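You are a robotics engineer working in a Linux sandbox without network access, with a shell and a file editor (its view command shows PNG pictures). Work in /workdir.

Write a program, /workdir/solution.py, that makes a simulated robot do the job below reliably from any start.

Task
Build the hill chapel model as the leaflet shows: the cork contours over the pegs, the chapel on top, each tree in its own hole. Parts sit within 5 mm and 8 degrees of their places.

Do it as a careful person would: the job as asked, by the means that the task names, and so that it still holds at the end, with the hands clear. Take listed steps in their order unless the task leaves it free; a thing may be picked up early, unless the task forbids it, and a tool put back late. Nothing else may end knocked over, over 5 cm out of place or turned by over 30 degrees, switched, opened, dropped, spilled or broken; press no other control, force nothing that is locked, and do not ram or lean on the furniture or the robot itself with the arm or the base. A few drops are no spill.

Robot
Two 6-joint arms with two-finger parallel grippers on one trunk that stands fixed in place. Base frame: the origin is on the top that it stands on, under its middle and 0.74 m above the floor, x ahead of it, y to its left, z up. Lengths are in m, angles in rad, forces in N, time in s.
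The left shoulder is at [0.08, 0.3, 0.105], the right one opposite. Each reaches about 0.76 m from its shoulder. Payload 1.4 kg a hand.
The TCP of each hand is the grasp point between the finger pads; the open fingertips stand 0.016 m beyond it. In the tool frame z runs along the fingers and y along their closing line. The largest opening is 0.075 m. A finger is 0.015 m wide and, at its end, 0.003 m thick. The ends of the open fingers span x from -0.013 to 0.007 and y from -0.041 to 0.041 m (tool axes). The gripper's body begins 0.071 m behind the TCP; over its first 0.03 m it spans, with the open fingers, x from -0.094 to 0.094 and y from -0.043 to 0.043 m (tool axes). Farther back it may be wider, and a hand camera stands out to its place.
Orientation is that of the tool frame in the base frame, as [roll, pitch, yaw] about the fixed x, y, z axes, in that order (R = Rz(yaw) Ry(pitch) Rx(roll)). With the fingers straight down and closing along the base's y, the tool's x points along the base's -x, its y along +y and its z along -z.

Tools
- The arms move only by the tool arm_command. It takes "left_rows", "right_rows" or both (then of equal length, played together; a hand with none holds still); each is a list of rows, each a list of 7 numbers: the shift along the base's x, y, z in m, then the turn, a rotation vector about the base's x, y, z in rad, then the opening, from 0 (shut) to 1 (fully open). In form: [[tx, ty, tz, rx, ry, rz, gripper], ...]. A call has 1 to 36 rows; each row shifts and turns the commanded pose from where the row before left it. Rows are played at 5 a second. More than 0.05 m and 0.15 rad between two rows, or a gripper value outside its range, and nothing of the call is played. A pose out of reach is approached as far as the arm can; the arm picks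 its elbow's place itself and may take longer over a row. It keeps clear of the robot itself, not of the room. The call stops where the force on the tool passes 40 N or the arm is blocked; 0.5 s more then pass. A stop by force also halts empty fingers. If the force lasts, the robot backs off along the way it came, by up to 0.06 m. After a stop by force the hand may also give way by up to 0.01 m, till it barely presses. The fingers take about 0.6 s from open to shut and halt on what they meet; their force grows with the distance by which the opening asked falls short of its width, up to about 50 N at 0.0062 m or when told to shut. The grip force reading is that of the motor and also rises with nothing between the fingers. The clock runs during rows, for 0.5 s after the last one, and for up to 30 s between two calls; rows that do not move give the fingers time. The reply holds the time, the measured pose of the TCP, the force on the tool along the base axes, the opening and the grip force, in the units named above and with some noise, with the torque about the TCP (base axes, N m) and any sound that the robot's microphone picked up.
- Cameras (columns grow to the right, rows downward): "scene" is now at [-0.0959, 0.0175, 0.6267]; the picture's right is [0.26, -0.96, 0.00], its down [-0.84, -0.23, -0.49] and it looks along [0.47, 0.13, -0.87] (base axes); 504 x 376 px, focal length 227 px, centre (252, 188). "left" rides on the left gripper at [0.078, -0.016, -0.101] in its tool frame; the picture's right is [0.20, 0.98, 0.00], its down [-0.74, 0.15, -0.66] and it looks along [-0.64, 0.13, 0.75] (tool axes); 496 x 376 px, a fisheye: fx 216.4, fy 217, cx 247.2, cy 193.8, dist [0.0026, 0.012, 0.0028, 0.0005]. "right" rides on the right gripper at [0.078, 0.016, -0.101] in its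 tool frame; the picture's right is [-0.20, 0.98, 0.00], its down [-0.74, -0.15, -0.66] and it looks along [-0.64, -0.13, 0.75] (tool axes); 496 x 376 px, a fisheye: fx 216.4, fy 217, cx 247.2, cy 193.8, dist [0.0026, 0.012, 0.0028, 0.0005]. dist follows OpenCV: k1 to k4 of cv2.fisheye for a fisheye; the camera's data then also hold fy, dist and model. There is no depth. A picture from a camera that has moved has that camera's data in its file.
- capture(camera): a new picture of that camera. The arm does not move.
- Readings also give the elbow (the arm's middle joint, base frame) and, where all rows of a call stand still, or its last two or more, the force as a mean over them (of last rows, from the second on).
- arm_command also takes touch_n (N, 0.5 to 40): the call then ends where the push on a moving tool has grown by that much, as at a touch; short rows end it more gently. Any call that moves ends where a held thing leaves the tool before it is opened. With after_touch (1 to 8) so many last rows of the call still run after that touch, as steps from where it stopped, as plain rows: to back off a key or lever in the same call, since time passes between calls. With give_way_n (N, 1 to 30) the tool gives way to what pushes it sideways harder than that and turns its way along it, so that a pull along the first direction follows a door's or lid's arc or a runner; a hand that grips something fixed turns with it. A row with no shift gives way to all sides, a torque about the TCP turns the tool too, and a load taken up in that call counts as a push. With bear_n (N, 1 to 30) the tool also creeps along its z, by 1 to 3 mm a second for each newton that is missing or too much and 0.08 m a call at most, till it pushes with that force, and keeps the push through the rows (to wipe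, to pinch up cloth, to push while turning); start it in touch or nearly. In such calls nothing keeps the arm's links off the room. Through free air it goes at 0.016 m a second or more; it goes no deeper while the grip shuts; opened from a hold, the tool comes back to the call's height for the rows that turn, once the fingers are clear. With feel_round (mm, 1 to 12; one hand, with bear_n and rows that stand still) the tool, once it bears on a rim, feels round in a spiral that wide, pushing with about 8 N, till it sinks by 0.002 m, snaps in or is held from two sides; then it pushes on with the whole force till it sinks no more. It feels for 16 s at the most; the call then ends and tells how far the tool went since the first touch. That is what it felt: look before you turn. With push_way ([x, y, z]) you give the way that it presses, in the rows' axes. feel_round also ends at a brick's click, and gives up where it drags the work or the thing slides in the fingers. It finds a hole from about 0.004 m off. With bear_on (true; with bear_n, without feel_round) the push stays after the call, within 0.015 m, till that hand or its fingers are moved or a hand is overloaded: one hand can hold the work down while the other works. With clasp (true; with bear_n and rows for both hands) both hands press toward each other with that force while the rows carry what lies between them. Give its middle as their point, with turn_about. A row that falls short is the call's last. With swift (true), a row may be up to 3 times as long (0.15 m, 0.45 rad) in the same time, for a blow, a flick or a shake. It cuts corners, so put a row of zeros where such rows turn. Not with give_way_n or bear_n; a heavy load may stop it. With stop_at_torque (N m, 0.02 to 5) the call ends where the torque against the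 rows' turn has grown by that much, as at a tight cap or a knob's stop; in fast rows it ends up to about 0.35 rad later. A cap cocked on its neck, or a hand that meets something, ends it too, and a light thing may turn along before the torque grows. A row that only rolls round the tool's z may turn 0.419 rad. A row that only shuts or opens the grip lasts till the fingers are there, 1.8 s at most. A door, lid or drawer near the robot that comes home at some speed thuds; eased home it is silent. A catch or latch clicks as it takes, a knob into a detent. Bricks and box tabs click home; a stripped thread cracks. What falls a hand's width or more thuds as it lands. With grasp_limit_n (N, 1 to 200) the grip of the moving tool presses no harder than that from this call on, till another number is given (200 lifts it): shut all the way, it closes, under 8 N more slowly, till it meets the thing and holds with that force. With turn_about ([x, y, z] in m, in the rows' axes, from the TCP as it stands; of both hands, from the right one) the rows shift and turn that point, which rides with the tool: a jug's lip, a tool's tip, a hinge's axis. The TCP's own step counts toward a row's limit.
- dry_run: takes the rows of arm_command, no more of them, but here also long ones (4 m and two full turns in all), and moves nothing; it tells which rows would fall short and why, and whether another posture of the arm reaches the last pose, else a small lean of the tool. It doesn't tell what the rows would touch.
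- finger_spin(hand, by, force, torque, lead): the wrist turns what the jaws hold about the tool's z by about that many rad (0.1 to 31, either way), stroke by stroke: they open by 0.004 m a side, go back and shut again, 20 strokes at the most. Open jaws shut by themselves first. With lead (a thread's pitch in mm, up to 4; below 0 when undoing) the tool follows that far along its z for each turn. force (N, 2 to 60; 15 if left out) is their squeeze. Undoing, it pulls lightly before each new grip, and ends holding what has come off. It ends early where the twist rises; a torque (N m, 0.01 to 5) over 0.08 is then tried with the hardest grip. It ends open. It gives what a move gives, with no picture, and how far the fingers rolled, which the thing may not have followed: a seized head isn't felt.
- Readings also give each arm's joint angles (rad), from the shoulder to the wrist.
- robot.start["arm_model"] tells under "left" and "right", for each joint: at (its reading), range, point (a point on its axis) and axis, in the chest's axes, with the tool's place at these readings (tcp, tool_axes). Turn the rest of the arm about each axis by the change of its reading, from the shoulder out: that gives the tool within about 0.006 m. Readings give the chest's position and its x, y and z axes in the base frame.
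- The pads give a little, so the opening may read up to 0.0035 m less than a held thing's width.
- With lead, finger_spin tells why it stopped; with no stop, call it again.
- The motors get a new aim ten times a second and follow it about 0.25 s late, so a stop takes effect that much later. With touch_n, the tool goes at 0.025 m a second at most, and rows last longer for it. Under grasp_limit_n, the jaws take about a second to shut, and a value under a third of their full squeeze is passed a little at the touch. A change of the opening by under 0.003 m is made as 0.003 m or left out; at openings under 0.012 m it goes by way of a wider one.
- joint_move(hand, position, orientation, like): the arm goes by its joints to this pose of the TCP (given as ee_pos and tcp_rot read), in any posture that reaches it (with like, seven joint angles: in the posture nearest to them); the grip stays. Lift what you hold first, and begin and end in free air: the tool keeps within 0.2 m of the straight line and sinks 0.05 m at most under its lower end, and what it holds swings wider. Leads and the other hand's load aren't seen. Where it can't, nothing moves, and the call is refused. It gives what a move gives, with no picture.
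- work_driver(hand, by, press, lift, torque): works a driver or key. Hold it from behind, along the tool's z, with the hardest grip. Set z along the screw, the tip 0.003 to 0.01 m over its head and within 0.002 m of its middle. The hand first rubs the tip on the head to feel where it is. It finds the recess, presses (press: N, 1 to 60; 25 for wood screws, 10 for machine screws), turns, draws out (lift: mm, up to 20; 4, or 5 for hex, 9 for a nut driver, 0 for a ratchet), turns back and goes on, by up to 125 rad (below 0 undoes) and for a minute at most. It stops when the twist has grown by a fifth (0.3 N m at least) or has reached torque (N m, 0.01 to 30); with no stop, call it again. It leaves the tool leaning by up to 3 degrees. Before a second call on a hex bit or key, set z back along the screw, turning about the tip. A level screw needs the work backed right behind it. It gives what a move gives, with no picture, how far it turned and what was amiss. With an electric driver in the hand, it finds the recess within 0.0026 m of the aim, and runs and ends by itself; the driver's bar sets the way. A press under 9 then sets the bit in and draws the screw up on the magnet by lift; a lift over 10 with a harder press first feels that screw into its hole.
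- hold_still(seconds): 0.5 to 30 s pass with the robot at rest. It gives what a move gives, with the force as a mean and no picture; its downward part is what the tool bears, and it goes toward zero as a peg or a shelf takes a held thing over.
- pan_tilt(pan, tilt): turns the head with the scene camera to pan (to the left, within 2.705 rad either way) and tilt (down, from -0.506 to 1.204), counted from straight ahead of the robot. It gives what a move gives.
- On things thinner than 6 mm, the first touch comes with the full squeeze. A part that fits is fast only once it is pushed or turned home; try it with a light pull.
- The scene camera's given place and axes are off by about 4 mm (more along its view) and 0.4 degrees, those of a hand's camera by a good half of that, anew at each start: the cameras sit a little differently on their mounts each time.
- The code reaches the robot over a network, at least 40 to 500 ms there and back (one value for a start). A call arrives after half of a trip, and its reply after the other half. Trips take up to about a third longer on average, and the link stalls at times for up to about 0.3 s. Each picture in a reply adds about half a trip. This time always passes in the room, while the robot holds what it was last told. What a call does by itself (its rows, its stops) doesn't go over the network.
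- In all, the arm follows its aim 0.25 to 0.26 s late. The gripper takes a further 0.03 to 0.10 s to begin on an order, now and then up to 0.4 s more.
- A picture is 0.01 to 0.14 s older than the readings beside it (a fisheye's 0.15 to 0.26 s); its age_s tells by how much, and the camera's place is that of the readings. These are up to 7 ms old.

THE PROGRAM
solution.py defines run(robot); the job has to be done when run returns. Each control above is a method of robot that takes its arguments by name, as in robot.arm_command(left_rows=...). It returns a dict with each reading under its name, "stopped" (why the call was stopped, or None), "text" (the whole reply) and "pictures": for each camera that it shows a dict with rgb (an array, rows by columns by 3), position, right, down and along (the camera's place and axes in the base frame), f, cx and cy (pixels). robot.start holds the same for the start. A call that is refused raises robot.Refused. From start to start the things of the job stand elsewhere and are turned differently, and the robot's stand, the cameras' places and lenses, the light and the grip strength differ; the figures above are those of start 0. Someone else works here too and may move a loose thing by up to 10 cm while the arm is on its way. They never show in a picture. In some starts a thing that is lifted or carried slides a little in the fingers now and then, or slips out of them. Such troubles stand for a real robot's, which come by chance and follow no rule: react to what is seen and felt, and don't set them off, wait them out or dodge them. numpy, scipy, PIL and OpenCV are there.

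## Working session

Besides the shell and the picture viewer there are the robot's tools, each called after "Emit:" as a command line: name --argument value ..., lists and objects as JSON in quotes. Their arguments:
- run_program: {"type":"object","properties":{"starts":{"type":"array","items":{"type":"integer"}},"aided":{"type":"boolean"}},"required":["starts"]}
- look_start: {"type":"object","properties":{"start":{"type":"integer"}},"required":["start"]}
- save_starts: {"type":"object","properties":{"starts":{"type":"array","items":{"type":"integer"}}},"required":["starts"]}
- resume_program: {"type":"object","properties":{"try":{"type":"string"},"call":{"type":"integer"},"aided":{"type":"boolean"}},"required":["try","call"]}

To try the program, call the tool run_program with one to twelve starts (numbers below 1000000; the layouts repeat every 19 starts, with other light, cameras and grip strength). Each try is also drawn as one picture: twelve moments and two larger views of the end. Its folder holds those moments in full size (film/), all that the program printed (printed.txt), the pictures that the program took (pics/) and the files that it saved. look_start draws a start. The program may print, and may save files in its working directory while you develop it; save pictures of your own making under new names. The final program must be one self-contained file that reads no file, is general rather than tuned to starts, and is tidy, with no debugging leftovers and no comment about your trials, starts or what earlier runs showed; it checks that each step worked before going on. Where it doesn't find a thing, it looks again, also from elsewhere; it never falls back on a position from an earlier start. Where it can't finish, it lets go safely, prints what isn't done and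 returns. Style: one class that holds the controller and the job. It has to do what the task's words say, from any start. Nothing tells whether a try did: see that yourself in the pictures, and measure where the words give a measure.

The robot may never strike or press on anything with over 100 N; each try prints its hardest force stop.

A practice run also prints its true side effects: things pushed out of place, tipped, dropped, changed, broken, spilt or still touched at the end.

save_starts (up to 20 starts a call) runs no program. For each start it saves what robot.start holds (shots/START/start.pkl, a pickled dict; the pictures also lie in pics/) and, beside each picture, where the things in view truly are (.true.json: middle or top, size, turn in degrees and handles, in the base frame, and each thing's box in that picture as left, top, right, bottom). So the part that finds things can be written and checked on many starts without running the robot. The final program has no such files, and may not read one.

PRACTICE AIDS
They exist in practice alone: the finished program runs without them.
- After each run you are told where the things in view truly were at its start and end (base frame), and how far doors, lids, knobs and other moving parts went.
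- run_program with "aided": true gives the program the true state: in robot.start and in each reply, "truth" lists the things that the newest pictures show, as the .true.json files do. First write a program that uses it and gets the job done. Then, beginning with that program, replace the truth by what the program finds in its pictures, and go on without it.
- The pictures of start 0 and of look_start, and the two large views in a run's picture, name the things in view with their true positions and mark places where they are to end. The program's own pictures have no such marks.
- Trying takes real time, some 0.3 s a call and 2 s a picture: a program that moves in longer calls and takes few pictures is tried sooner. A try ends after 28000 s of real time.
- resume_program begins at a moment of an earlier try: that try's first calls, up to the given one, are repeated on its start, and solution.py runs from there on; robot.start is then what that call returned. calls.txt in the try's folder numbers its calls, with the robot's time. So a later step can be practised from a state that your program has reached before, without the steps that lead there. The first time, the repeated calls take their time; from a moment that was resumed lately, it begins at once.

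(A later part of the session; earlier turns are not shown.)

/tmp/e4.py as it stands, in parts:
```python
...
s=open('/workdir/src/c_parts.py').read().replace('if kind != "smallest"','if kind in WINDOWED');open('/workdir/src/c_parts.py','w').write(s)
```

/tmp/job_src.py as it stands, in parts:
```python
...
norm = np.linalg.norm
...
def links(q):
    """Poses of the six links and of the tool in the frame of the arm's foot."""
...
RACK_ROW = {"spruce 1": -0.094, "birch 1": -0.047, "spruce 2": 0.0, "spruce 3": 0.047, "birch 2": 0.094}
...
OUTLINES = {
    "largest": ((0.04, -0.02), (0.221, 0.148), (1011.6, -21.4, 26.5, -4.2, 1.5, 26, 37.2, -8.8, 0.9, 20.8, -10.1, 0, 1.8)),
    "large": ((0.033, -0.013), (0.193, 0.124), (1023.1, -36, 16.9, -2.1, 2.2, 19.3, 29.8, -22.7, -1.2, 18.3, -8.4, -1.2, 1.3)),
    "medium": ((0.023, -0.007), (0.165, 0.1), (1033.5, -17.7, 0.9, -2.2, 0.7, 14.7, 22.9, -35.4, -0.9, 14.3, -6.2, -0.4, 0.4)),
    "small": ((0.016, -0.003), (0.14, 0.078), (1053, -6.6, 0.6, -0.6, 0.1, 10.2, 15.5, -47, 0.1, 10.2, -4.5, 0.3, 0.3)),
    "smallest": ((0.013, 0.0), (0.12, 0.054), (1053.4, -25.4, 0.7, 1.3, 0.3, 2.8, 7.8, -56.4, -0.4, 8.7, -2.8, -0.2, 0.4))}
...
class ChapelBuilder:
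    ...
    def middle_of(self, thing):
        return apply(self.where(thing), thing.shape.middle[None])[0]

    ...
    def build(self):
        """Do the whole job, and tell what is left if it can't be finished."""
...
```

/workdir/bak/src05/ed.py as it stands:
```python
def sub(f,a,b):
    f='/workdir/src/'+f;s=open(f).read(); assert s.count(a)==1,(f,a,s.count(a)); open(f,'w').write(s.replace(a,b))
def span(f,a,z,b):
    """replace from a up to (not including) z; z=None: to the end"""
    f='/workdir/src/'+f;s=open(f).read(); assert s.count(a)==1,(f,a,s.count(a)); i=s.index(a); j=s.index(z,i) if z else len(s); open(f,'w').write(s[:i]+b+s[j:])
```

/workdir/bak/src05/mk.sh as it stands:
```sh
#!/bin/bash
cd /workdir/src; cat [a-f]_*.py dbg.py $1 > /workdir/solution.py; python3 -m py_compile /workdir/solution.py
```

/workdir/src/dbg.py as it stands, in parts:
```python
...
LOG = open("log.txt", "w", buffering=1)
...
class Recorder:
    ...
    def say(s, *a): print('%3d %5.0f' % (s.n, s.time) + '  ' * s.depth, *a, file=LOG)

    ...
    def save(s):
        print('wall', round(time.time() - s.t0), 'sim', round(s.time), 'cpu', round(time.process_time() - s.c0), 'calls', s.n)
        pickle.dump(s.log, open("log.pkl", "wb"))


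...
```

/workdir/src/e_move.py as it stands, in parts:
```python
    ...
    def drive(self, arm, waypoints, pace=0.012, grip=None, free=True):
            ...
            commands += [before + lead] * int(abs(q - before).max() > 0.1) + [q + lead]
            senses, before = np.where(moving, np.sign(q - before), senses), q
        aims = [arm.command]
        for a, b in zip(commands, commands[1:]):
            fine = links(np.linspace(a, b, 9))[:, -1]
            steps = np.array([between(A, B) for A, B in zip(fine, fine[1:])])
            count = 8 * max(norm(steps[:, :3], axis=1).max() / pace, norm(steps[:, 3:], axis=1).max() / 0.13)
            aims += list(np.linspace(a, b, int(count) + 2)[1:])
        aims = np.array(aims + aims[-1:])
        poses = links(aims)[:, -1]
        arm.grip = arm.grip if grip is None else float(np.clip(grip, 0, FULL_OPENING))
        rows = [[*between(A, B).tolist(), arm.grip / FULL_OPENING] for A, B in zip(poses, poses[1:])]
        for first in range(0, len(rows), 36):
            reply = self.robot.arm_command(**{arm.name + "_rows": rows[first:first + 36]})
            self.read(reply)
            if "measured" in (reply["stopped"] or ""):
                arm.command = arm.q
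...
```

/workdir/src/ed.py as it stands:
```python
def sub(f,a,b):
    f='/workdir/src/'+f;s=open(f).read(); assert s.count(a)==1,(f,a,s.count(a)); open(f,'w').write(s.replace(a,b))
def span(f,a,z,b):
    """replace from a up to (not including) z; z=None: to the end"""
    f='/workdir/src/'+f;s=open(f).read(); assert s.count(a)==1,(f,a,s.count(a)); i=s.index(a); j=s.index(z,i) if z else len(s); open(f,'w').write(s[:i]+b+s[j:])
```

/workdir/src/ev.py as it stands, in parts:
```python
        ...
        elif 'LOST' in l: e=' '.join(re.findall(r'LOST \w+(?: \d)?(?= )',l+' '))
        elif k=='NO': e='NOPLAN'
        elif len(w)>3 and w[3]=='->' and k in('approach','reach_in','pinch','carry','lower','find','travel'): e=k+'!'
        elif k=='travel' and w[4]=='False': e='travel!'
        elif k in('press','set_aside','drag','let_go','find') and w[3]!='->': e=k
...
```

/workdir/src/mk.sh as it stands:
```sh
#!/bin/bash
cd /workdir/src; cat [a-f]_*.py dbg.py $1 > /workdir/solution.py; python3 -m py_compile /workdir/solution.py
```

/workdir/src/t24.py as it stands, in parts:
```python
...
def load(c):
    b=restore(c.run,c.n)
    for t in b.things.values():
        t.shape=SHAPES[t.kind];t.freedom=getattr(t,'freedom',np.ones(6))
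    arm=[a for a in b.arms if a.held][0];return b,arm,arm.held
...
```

Emit:
run_program --starts '[68,58,63,75]' --aided true

```text
start 68: the program ran to its end; ended at 165 s after 95 calls; force stops 0; side effects: none; picture: runs/019_start68/film.png
truly, at the start (base frame, m): hill model baseboard middle [0.371, 0.241, 0.046], turned 41.0 degrees; largest cork contour middle [0.562, 0.518, 0.005], turned 39.0 degrees; large cork contour middle [0.145, 0.083, 0.005], turned 41.0 degrees; medium cork contour middle [0.228, -0.048, 0.005], turned 51.0 degrees; small cork contour middle [0.667, 0.346, 0.005], turned 66.0 degrees; smallest cork contour middle [0.387, -0.059, 0.005], turned 47.0 degrees; model chapel nave middle [0.475, 0.046, 0.022], turned 68.0 degrees; model chapel tower middle [0.594, 0.256, 0.033], turned 42.0 degrees; model chapel spire middle [0.585, 0.186, 0.025], turned 69.0 degrees; model spruce middle [0.418, 0.086, 0.036], turned 45.0 degrees; model spruce middle [0.484, 0.152, 0.036], turned 45.0 degrees; model spruce middle [0.518, 0.185, 0.036], turned 45.0 degrees; model birch middle [0.451, 0.119, 0.029], turned 45.0 degrees; model birch middle [0.551, 0.219, 0.029], turned 45.0 degrees; hill chapel leaflet middle [0.367, 0.638, 0.133], turned 42.0 degrees
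truly, at the end (base frame, m): hill model baseboard middle [0.371, 0.241, 0.046], turned 41.0 degrees; largest cork contour middle [0.529, 0.478, 0.005], turned 37.0 degrees; large cork contour middle [0.145, 0.083, 0.005], turned 41.0 degrees; medium cork contour middle [0.228, -0.048, 0.005], turned 51.0 degrees; small cork contour middle [0.667, 0.346, 0.005], turned 66.0 degrees; smallest cork contour middle [0.387, -0.059, 0.005], turned 47.0 degrees; model chapel nave middle [0.475, 0.046, 0.022], turned 68.0 degrees; model chapel tower middle [0.594, 0.256, 0.033], turned 42.0 degrees; model chapel spire middle [0.585, 0.186, 0.025], turned 69.0 degrees; model spruce middle [0.418, 0.086, 0.036], turned 45.0 degrees; model spruce middle [0.484, 0.152, 0.036], turned 45.0 degrees; model spruce middle [0.518, 0.185, 0.036], turned 45.0 degrees; model birch middle [0.451, 0.119, 0.029], turned 45.0 degrees; model birch middle [0.551, 0.219, 0.029], turned 45.0 degrees
travel 18.2/2.6 2.6/0.7 0.1/0.1 0.1/0.1 1.0/1.4 0.2/0.1 0.1/0.1 0.3/0.1 0.3/0.1
glide 0.2/0.1 0.2/0.1 1.1/0.1 0.3/0.1 0.3/0.2 1.0/0.1 0.5/0.1 0.3/0.1 0.6/0.1
wall 193 sim 165 cpu 23 calls 95

start 58: the program ran to its end; ended at 181 s after 92 calls; force stops 0; side effects: none; picture: runs/019_start58/film.png
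truly, at the start (base frame, m): hill model baseboard middle [0.474, -0.081, 0.046], turned 3.0 degrees; largest cork contour middle [0.762, -0.079, 0.005], turned -5.0 degrees; large cork contour middle [0.216, -0.03, 0.005], turned -13.0 degrees; medium cork contour middle [0.193, -0.202, 0.005], turned 1.0 degrees; small cork contour middle [0.743, -0.236, 0.005], turned 3.0 degrees; smallest cork contour middle [0.233, -0.311, 0.005], turned 2.0 degrees; model chapel nave middle [0.352, -0.302, 0.022], turned 7.0 degrees; model chapel tower middle [0.433, -0.306, 0.033], turned -5.0 degrees; model chapel spire middle [0.611, -0.229, 0.025], turned 1.0 degrees; model spruce middle [0.356, -0.235, 0.036], turned 0.0 degrees; model spruce middle [0.45, -0.235, 0.036], turned 0.0 degrees; model spruce middle [0.497, -0.235, 0.036], turned 0.0 degrees; model birch middle [0.403, -0.235, 0.029], turned 0.0 degrees; model birch middle [0.544, -0.235, 0.029], turned 0.0 degrees; hill chapel leaflet middle [0.557, 0.231, 0.133], turned -20.0 degrees
truly, at the end (base frame, m): hill model baseboard middle [0.474, -0.081, 0.046], turned 3.0 degrees; largest cork contour middle [0.762, -0.079, 0.005], turned -5.0 degrees; large cork contour middle [0.216, -0.03, 0.005], turned -13.0 degrees; medium cork contour middle [0.193, -0.202, 0.005], turned 1.0 degrees; small cork contour middle [0.743, -0.236, 0.005], turned 3.0 degrees; smallest cork contour middle [0.233, -0.311, 0.005], turned 2.0 degrees; model chapel nave middle [0.352, -0.302, 0.022], turned 7.0 degrees; model chapel tower middle [0.433, -0.306, 0.033], turned -5.0 degrees; model chapel spire middle [0.611, -0.229, 0.025], turned 1.0 degrees; model spruce middle [0.356, -0.235, 0.036], turned 0.0 degrees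; model spruce middle [0.45, -0.235, 0.036], turned 0.0 degrees; model spruce middle [0.497, -0.235, 0.036], turned 0.0 degrees; model birch middle [0.403, -0.235, 0.029], turned 0.0 degrees; model birch middle [0.544, -0.235, 0.029], turned 0.0 degrees; hill chapel leaflet middle [0.557, 0.231, 0.133], turned -20.0 degrees
travel 0.2/0.2 0.3/0.1 0.2/0.1 0.4/0.2 0.3/0.1 0.2/0.1 0.6/0.1 0.9/0.2 0.2/0.1
glide 0.5/0.1 0.3/0.2 0.5/0.1 0.2/0.1 0.3/0.2 0.2/0.2 0.3/0.2 0.7/0.2 0.2/0.1
wall 199 sim 181 cpu 23 calls 92

start 63: the program ran to its end; ended at 183 s after 104 calls; force stops 0; side effects: none; picture: runs/019_start63/film.png
truly, at the start (base frame, m): hill model baseboard middle [0.373, 0.251, 0.046], turned 48.0 degrees; largest cork contour middle [0.606, 0.522, 0.005], turned 69.0 degrees; large cork contour middle [0.134, 0.128, 0.005], turned 34.0 degrees; medium cork contour middle [0.252, -0.009, 0.005], turned 49.0 degrees; small cork contour middle [0.704, 0.318, 0.005], turned 57.0 degrees; smallest cork contour middle [0.32, -0.131, 0.005], turned 43.0 degrees; model chapel nave middle [0.509, 0.05, 0.022], turned 28.0 degrees; model chapel tower middle [0.545, 0.118, 0.033], turned 26.0 degrees; model chapel spire middle [0.615, 0.229, 0.025], turned 39.0 degrees; model spruce middle [0.418, 0.086, 0.036], turned 45.0 degrees; model spruce middle [0.484, 0.152, 0.036], turned 45.0 degrees; model spruce middle [0.518, 0.185, 0.036], turned 45.0 degrees; model birch middle [0.451, 0.119, 0.029], turned 45.0 degrees; model birch middle [0.551, 0.219, 0.029], turned 45.0 degrees; hill chapel leaflet middle [0.234, 0.587, 0.133], turned 31.0 degrees
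truly, at the end (base frame, m): hill model baseboard middle [0.373, 0.251, 0.046], turned 48.0 degrees; largest cork contour middle [0.606, 0.522, 0.005], turned 69.0 degrees; large cork contour middle [0.134, 0.128, 0.005], turned 34.0 degrees; medium cork contour middle [0.252, -0.009, 0.005], turned 49.0 degrees; small cork contour middle [0.704, 0.318, 0.005], turned 57.0 degrees; smallest cork contour middle [0.32, -0.131, 0.005], turned 43.0 degrees; model chapel nave middle [0.509, 0.05, 0.022], turned 28.0 degrees; model chapel tower middle [0.545, 0.118, 0.033], turned 26.0 degrees; model chapel spire middle [0.615, 0.229, 0.025], turned 39.0 degrees; model spruce middle [0.418, 0.086, 0.036], turned 45.0 degrees; model spruce middle [0.484, 0.152, 0.036], turned 45.0 degrees; model spruce middle [0.518, 0.185, 0.036], turned 45.0 degrees; model birch middle [0.451, 0.119, 0.029], turned 45.0 degrees; model birch middle [0.551, 0.219, 0.029], turned 45.0 degrees; hill chapel leaflet middle [0.234, 0.587, 0.133], turned 31.0 degrees
travel 0.3/0.2 0.2/0.1 0.7/0.1 0.2/0.0 0.3/0.2 0.1/0.1 0.3/0.1 0.6/0.1 0.4/0.2 0.3/0.1
glide 4.4/0.2 0.3/0.1 0.6/0.1 0.1/0.1 0.0/0.1 0.4/0.1 0.5/0.1 0.5/0.1 0.3/0.2 0.6/0.2
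wall 213 sim 183 cpu 24 calls 104

start 75: the program ran to its end; ended at 188 s after 104 calls; force stops 0; side effects: none; picture: runs/019_start75/film.png
truly, at the start (base frame, m): hill model baseboard middle [0.403, 0.266, 0.046], turned 54.0 degrees; largest cork contour middle [0.542, 0.547, 0.005], turned 39.0 degrees; large cork contour middle [0.128, 0.141, 0.005], turned 26.0 degrees; medium cork contour middle [0.266, -0.005, 0.005], turned 44.0 degrees; small cork contour middle [0.667, 0.367, 0.005], turned 73.0 degrees; smallest cork contour middle [0.302, -0.107, 0.005], turned 44.0 degrees; model chapel nave middle [0.47, 0.028, 0.022], turned 30.0 degrees; model chapel tower middle [0.583, 0.245, 0.033], turned 38.0 degrees; model chapel spire middle [0.607, 0.15, 0.025], turned 30.0 degrees; model spruce middle [0.418, 0.086, 0.036], turned 45.0 degrees; model spruce middle [0.484, 0.152, 0.036], turned 45.0 degrees; model spruce middle [0.518, 0.185, 0.036], turned 45.0 degrees; model birch middle [0.451, 0.119, 0.029], turned 45.0 degrees; model birch middle [0.551, 0.219, 0.029], turned 45.0 degrees; hill chapel leaflet middle [0.345, 0.643, 0.133], turned 45.0 degrees
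truly, at the end (base frame, m): hill model baseboard middle [0.403, 0.266, 0.046], turned 54.0 degrees; largest cork contour middle [0.542, 0.547, 0.005], turned 39.0 degrees; large cork contour middle [0.128, 0.141, 0.005], turned 26.0 degrees; medium cork contour middle [0.266, -0.005, 0.005], turned 44.0 degrees; small cork contour middle [0.667, 0.367, 0.005], turned 73.0 degrees; smallest cork contour middle [0.302, -0.107, 0.005], turned 44.0 degrees; model chapel nave middle [0.47, 0.028, 0.022], turned 30.0 degrees; model chapel tower middle [0.583, 0.245, 0.033], turned 38.0 degrees; model chapel spire middle [0.607, 0.15, 0.025], turned 30.0 degrees; model spruce middle [0.418, 0.086, 0.036], turned 45.0 degrees; model spruce middle [0.484, 0.152, 0.036], turned 45.0 degrees; model spruce middle [0.518, 0.185, 0.036], turned 45.0 degrees; model birch middle [0.451, 0.119, 0.029], turned 45.0 degrees; model birch middle [0.551, 0.219, 0.029], turned 45.0 degrees
travel 0.2/0.1 0.2/0.1 0.0/0.1 0.1/0.1 0.3/0.2 0.3/0.1 0.2/0.1 0.2/0.1 0.1/0.2 0.2/0.2
glide 0.4/0.1 0.3/0.1 0.3/0.1 0.3/0.2 2.1/0.1 0.2/0.2 0.3/0.2 1.0/0.2 0.4/0.1 0.4/0.1
wall 213 sim 187 cpu 25 calls 104
```

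```bash
cd /workdir/src; python3 - <<'EOF'
from ed import *
sub('e_move.py',"aims = np.array(aims + aims[-1:])","aims = np.array(aims + aims[-1:] * (3 if free else 1))")
EOF
./mk.sh x6.py
```

```text
(no output)
```

Emit:
run_program --starts '[68,63,75]' --aided true

```text
start 68: the program ran to its end; ended at 180 s after 95 calls; force stops 0; side effects: none; picture: runs/020_start68/film.png
truly, at the start (base frame, m): hill model baseboard middle [0.371, 0.241, 0.046], turned 41.0 degrees; largest cork contour middle [0.562, 0.518, 0.005], turned 39.0 degrees; large cork contour middle [0.145, 0.083, 0.005], turned 41.0 degrees; medium cork contour middle [0.228, -0.048, 0.005], turned 51.0 degrees; small cork contour middle [0.667, 0.346, 0.005], turned 66.0 degrees; smallest cork contour middle [0.387, -0.059, 0.005], turned 47.0 degrees; model chapel nave middle [0.475, 0.046, 0.022], turned 68.0 degrees; model chapel tower middle [0.594, 0.256, 0.033], turned 42.0 degrees; model chapel spire middle [0.585, 0.186, 0.025], turned 69.0 degrees; model spruce middle [0.418, 0.086, 0.036], turned 45.0 degrees; model spruce middle [0.484, 0.152, 0.036], turned 45.0 degrees; model spruce middle [0.518, 0.185, 0.036], turned 45.0 degrees; model birch middle [0.451, 0.119, 0.029], turned 45.0 degrees; model birch middle [0.551, 0.219, 0.029], turned 45.0 degrees; hill chapel leaflet middle [0.367, 0.638, 0.133], turned 42.0 degrees
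truly, at the end (base frame, m): hill model baseboard middle [0.371, 0.241, 0.046], turned 41.0 degrees; largest cork contour middle [0.562, 0.518, 0.005], turned 39.0 degrees; large cork contour middle [0.145, 0.083, 0.005], turned 41.0 degrees; medium cork contour middle [0.228, -0.048, 0.005], turned 51.0 degrees; small cork contour middle [0.667, 0.346, 0.005], turned 66.0 degrees; smallest cork contour middle [0.387, -0.059, 0.005], turned 47.0 degrees; model chapel nave middle [0.475, 0.046, 0.022], turned 68.0 degrees; model chapel tower middle [0.594, 0.256, 0.033], turned 42.0 degrees; model chapel spire middle [0.585, 0.186, 0.025], turned 69.0 degrees; model spruce middle [0.418, 0.086, 0.036], turned 45.0 degrees; model spruce middle [0.484, 0.152, 0.036], turned 45.0 degrees; model spruce middle [0.518, 0.185, 0.036], turned 45.0 degrees; model birch middle [0.451, 0.119, 0.029], turned 45.0 degrees; model birch middle [0.551, 0.219, 0.029], turned 45.0 degrees
travel 0.3/0.1 0.5/0.3 0.2/0.0 0.2/0.1 0.1/0.1 0.2/0.1 0.1/0.1 0.2/0.1 0.3/0.2
glide 0.2/0.1 0.3/0.1 0.3/0.1 0.4/0.1 1.3/0.1 0.9/0.1 0.0/0.1 0.4/0.2 0.5/0.1
wall 231 sim 180 cpu 24 calls 95

start 63: the program ran to its end; ended at 199 s after 104 calls; force stops 0; side effects: none; picture: runs/020_start63/film.png
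truly, at the start (base frame, m): hill model baseboard middle [0.373, 0.251, 0.046], turned 48.0 degrees; largest cork contour middle [0.606, 0.522, 0.005], turned 69.0 degrees; large cork contour middle [0.134, 0.128, 0.005], turned 34.0 degrees; medium cork contour middle [0.252, -0.009, 0.005], turned 49.0 degrees; small cork contour middle [0.704, 0.318, 0.005], turned 57.0 degrees; smallest cork contour middle [0.32, -0.131, 0.005], turned 43.0 degrees; model chapel nave middle [0.509, 0.05, 0.022], turned 28.0 degrees; model chapel tower middle [0.545, 0.118, 0.033], turned 26.0 degrees; model chapel spire middle [0.615, 0.229, 0.025], turned 39.0 degrees; model spruce middle [0.418, 0.086, 0.036], turned 45.0 degrees; model spruce middle [0.484, 0.152, 0.036], turned 45.0 degrees; model spruce middle [0.518, 0.185, 0.036], turned 45.0 degrees; model birch middle [0.451, 0.119, 0.029], turned 45.0 degrees; model birch middle [0.551, 0.219, 0.029], turned 45.0 degrees; hill chapel leaflet middle [0.234, 0.587, 0.133], turned 31.0 degrees
truly, at the end (base frame, m): hill model baseboard middle [0.373, 0.251, 0.046], turned 48.0 degrees; largest cork contour middle [0.606, 0.522, 0.005], turned 69.0 degrees; large cork contour middle [0.134, 0.128, 0.005], turned 34.0 degrees; medium cork contour middle [0.252, -0.009, 0.005], turned 49.0 degrees; small cork contour middle [0.704, 0.318, 0.005], turned 57.0 degrees; smallest cork contour middle [0.32, -0.131, 0.005], turned 43.0 degrees; model chapel nave middle [0.509, 0.05, 0.022], turned 28.0 degrees; model chapel tower middle [0.545, 0.118, 0.033], turned 26.0 degrees; model chapel spire middle [0.615, 0.229, 0.025], turned 39.0 degrees; model spruce middle [0.418, 0.086, 0.036], turned 45.0 degrees; model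 spruce middle [0.484, 0.152, 0.036], turned 45.0 degrees; model spruce middle [0.518, 0.185, 0.036], turned 45.0 degrees; model birch middle [0.451, 0.119, 0.029], turned 45.0 degrees; model birch middle [0.551, 0.219, 0.029], turned 45.0 degrees; hill chapel leaflet middle [0.234, 0.587, 0.133], turned 31.0 degrees
travel 0.2/0.1 0.2/0.2 0.0/0.1 0.2/0.0 0.3/0.2 0.1/0.1 0.3/0.2 0.5/0.0 0.3/0.2 0.3/0.1
glide 3.5/0.2 0.3/0.2 1.8/0.1 0.1/0.1 0.2/0.1 0.4/0.2 0.3/0.0 0.6/0.1 0.3/0.2 0.3/0.1
wall 250 sim 199 cpu 25 calls 104

start 75: the program ran to its end; ended at 203 s after 104 calls; force stops 0; side effects: none; picture: runs/020_start75/film.png
truly, at the start (base frame, m): hill model baseboard middle [0.403, 0.266, 0.046], turned 54.0 degrees; largest cork contour middle [0.542, 0.547, 0.005], turned 39.0 degrees; large cork contour middle [0.128, 0.141, 0.005], turned 26.0 degrees; medium cork contour middle [0.266, -0.005, 0.005], turned 44.0 degrees; small cork contour middle [0.667, 0.367, 0.005], turned 73.0 degrees; smallest cork contour middle [0.302, -0.107, 0.005], turned 44.0 degrees; model chapel nave middle [0.47, 0.028, 0.022], turned 30.0 degrees; model chapel tower middle [0.583, 0.245, 0.033], turned 38.0 degrees; model chapel spire middle [0.607, 0.15, 0.025], turned 30.0 degrees; model spruce middle [0.418, 0.086, 0.036], turned 45.0 degrees; model spruce middle [0.484, 0.152, 0.036], turned 45.0 degrees; model spruce middle [0.518, 0.185, 0.036], turned 45.0 degrees; model birch middle [0.451, 0.119, 0.029], turned 45.0 degrees; model birch middle [0.551, 0.219, 0.029], turned 45.0 degrees; hill chapel leaflet middle [0.345, 0.643, 0.133], turned 45.0 degrees
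truly, at the end (base frame, m): hill model baseboard middle [0.403, 0.266, 0.046], turned 54.0 degrees; largest cork contour middle [0.542, 0.547, 0.005], turned 39.0 degrees; large cork contour middle [0.128, 0.141, 0.005], turned 26.0 degrees; medium cork contour middle [0.266, -0.005, 0.005], turned 44.0 degrees; small cork contour middle [0.667, 0.367, 0.005], turned 73.0 degrees; smallest cork contour middle [0.302, -0.107, 0.005], turned 44.0 degrees; model chapel nave middle [0.47, 0.028, 0.022], turned 30.0 degrees; model chapel tower middle [0.583, 0.245, 0.033], turned 38.0 degrees; model chapel spire middle [0.607, 0.15, 0.025], turned 30.0 degrees; model spruce middle [0.418, 0.086, 0.036], turned 45.0 degrees; model spruce middle [0.484, 0.152, 0.036], turned 45.0 degrees; model spruce middle [0.518, 0.185, 0.036], turned 45.0 degrees; model birch middle [0.451, 0.119, 0.029], turned 45.0 degrees; model birch middle [0.551, 0.219, 0.029], turned 45.0 degrees
travel 0.2/0.1 0.1/0.1 0.1/0.1 0.1/0.1 0.3/0.2 0.3/0.0 0.2/0.1 0.1/0.1 0.1/0.1 0.2/0.0
glide 0.4/0.2 0.2/0.2 0.1/0.1 0.4/0.2 2.0/0.2 0.2/0.1 0.3/0.1 0.7/0.1 0.6/0.1 0.3/0.1
wall 254 sim 203 cpu 25 calls 104
```

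```bash
cd /workdir/runs; awk '$1>=10 && $1<=24' 018_start66/log.txt | cut -c1-200; echo; awk '$1>=47 && $1<=62' 018_start66/log.txt | cut -c1-200; cd /workdir/src; python3 - <<'EOF'
import pickle,glob,numpy as np
for d in sorted(glob.glob('/workdir/runs/01[0-8]*')):
    try: L=pickle.load(open(d+'/log.pkl','rb'))
    except Exception: continue
    for n,(name,kw,r) in enumerate(L):
        if 'left the tool' in (r.get('stopped') or ''):
            a='left' if 'left_rows' in kw else 'right'
            print(d[-11:],n,r['stopped'][:80],'from',L[n-1][2].get(a+'_ee_pos'),'to',r[a+'_ee_pos'],'rows',len(kw[a+'_rows']))
EOF
```

```text
 10    39     travel left True [27.7 41.7 57.7 55.2  3.3 -7.3] err [  0.7 -13.8   8.7 -12.3  -7.4   8. ]
 11    39     look 0.97 largest 339/355 | upd 2.7 0.8 2.5 -0.4 0.3 0.0
 11    39   reach_in left largest
 12    42     glide 0.2 -0.5 -1.8 0.0 -0.4 -0.2 F [2. 1. 1.] open 52.0
 13    42     look 0.95 largest 374/382 | upd 0.5 0.6 1.1 -0.1 0.1 0.1
 13    42     settle 0.5 -1.1 -0.6 0.0 -0.6 -0.2 => 0.5 -1.1 -0.6 0.0 -0.6 -0.2 n 0 F 0
 14    43     glide -0.2 -0.2 0.6 0.0 0.0 -0.1 F [-2. -2.  4.] open 52.0
 14    43     settle -0.2 -0.2 0.6 0.0 0.0 -0.1 => -0.2 -0.2 0.6 0.0 0.0 -0.1 n 0 F [-2. -2.  4.]
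 14    43   pinch left largest
 16    46   STOPPED stopped in row 6 (left hand): the held thing left the tool; the commanded pose is now the measured one
 16    46   glide 3.6 2.8 -13.3 0.1 -0.4 0.2 F [-1. -0. -2.] open 0.0
 16    46   find largest
 17    46     look 0.93 | upd 0.0 0.0 0.0 0.0 0.0 0.0
 18    46     look 0.98 | upd -1.6 -0.4 -1.8 -0.0 -0.3 0.0
 18    46     search largest 547.2 520.9 0.0 0.0 0.0 35.1  [1 1 0 0 0 1] 5s
 18    46   plan largest left at [-4.3 33.9 19. ] z [ 0.4  0.  -0.9] hard 0.7 spot None
 18    46   approach left largest
 19    54     travel left True [27.7 40.5 60.2 54.   3.5 -6.8] err [ -1.3   9.8 -14.7   8.3  -0.9   2.8]
 20    54     look 0.97 largest 341/356 | upd -0.9 -0.8 -0.4 0.1 -0.1 0.1
 20    54   reach_in left largest
 21    56     glide 2.1 0.9 0.3 0.2 -0.1 -0.1 F [0. 0. 3.] open 51.6
 22    56     look 0.96 largest 376/384 | upd -0.4 1.0 0.1 -0.1 0.1 0.0
 23    57     settle 2.3 -0.1 0.2 0.1 -0.2 -0.1 => 0.5 -0.6 -0.1 0.1 0.4 0.1 n 1 F [-7. -3. -2.]
 24    59     glide 1.6 0.6 2.0 0.2 -0.2 0.0 F [1. 0. 2.] open 51.6

 47    93     settle -0.4 -1.9 0.2 -0.7 -0.7 0.2 => -0.7 0.3 -1.1 -0.1 0.3 -0.4 n 1 F [-1.  0.  1.]
 48    94     glide 0.7 -1.5 1.0 -0.4 -0.0 -0.2 F [0. 1. 3.] open 74.4
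 50    96     settle 0.7 -1.6 1.0 -0.4 -0.0 -0.2 => 0.6 -1.5 0.9 -0.2 0.1 -0.4 n 2 F [-0.  3.  2.]
 50    96   pinch left large
 52   100   glide 1.5 0.2 -2.5 0.2 0.1 0.5 F [ 0.  1. -3.] open 58.9
 52   100   put left large at (0.000, 0.000)
 52   100     carry left
 53   100       STOPPED stopped in row 1 (left hand): the held thing left the tool; the commanded pose is now the measured one
 53   100       travel left False [-11.6  14.   77.8  81.1  12.7 -60.1] err [-1022.4  -437.3   780.1  -186.4    19.   -690.2]
 53   100     carry -> None
 53   100   put -> False
 53   100   find large
 54   100     look 0.89 | upd 0.0 0.0 0.0 0.0 0.0 0.0
 55   100     look 0.95 | upd -0.5 0.8 -0.4 -0.0 -0.1 0.2
 55   100     search large 109.6 128.2 0.0 0.0 0.0 30.9  [1 1 0 0 0 1] 4s
 55   100   plan large left at [-38.8   2.4  18.5] z [-0.  -0.1 -1. ] hard 1.1 spot None
 55   100   approach left large
 56   114     travel left True [-84.  -13.5 124.8  63.7   1.2 -25. ] err [-3.5  8.4 -6.7 -3.8  8.6 -7. ]
 57   114     look 0.85 large 296/353 | upd -0.7 -0.3 -0.4 -0.1 -0.2 -0.2
 57   114   reach_in left large
 58   116     glide -0.3 -0.1 -0.6 0.3 -0.2 0.2 F [-1.  0.  2.] open 67.1
 59   116     look 0.88 large 375/400 | upd -0.0 -0.1 -0.5 -0.0 -0.1 -0.2
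 59   116     settle -0.3 0.1 -1.1 0.3 -0.1 0.0 => -0.3 0.1 -1.1 0.3 -0.1 0.0 n 0 F 0
 60   117     glide -0.2 0.4 0.7 0.4 -0.0 0.1 F [-0. -1.  4.] open 67.0
 60   117     settle -0.2 0.5 0.7 0.4 -0.0 0.1 => -0.2 0.5 0.7 0.4 -0.0 0.1 n 0 F [-0. -1.  4.]
 60   117   pinch left large
 62   121   glide 0.3 0.5 -1.4 0.3 0.0 -0.1 F [-1. -0. -2.] open 49.4
 62   121   put left large at (0.000, 0.000)
 62   121     carry left
/013_start2 64 stopped in row 10 (left hand): the held thing left the tool; the commanded pose  from [0.1928, 0.0077, 0.0888] to [0.3097, 0.1722, 0.168] rows 13
/014_start8 143 stopped in row 7 (left hand): the held thing left the tool; the commanded pose i from [0.2977, 0.0198, 0.0803] to [0.3334, 0.0822, 0.1564] rows 13
/017_start0 97 stopped in row 1 (left hand): the held thing left the tool; the commanded pose i from None to [0.6442, 0.1845, 0.0584] rows 1
/017_start6 115 stopped in row 1 (left hand): the held thing left the tool; the commanded pose i from None to [0.6191, 0.2301, 0.0577] rows 1
018_start66 16 stopped in row 6 (left hand): the held thing left the tool; the commanded pose i from [0.5184, 0.5479, 0.0182] to [0.5125, 0.543, 0.07] rows 8
018_start66 53 stopped in row 1 (left hand): the held thing left the tool; the commanded pose i from [0.1318, 0.0941, 0.0828] to [0.132, 0.0935, 0.0844] rows 29
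```

```bash
cd /workdir/src; cat > x7.py <<'EOF'


class Dropper(Traced):
    """Practice: opens the fingers on purpose while a part is carried."""
    plan_drops = None
    phase = None

    def pinch(s, arm, thing, hold, grasp):
        ok = super().pinch(arm, thing, hold, grasp)
        s.phase = None
        if ok and thing.name in s.plan_drops:
            s.phase, s.share = s.plan_drops.pop(thing.name)
        return ok

    def drive(s, arm, waypoints, pace=0.012, grip=None, free=True):
        callers = [f.name for f in traceback.extract_stack()[-8:]]
        now = 'lift' if 'withdraw' in callers else 'travel' if 'travel' in callers else 'hover' if 'lower' in callers else None
        if not (arm.held and len(waypoints) and s.phase and now == s.phase):
            return super().drive(arm, waypoints, pace, grip, free)
        s.phase = None
        q = np.vstack([arm.q, waypoints])
        length = np.r_[0, np.cumsum(norm(np.diff(links(q)[:, -1, :3, 3], axis=0), axis=1))]
        at = s.share * length[-1]
        cut = np.array([np.interp(at, length, column) for column in q.T])
        super().drive(arm, [*q[1:][length[1:] < at], cut], pace, None, free)
        s.robot.say('DROP', arm.held.name, now, 'at', s.middle_of(arm.held) * 1e3)
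        super().drive(arm, [], grip=min(arm.width + 0.012, 0.075))
        super().drive(arm, [], grip=0)
        return False


def run(robot):
    R = Recorder(robot)
    random = np.random.default_rng(int(np.asarray(robot.start['pictures']['scene']['rgb']).sum()) + SEED)
    b = Dropper(R)
    names = [random.choice(group) for group in GROUPS]
    b.plan_drops = {str(name): (str(random.choice(['lift', 'travel', 'hover'], p=[0.15, 0.7, 0.15])), random.uniform(0.2, 1)) for name in names}
    R.say('drops', b.plan_drops)
    try:
        b.build()
    except Exception:
        traceback.print_exc(file=LOG); print(traceback.format_exc()[-400:])
    finally:
        R.save()


SEED = 0
GROUPS = [list(OUTLINES), list(OUTLINES), ["nave", "tower", "spire"], list(RACK_ROW)]
EOF
python3 - <<'EOF'
from ed import *
sub('ev.py',"        elif k=='NO': e='NOPLAN'\n","        elif k=='NO': e='NOPLAN'\n        elif k=='DROP': e='**DROP '+' '.join(w[3:])\n")
EOF
./mk.sh x7.py
```

```text
(no output)
```

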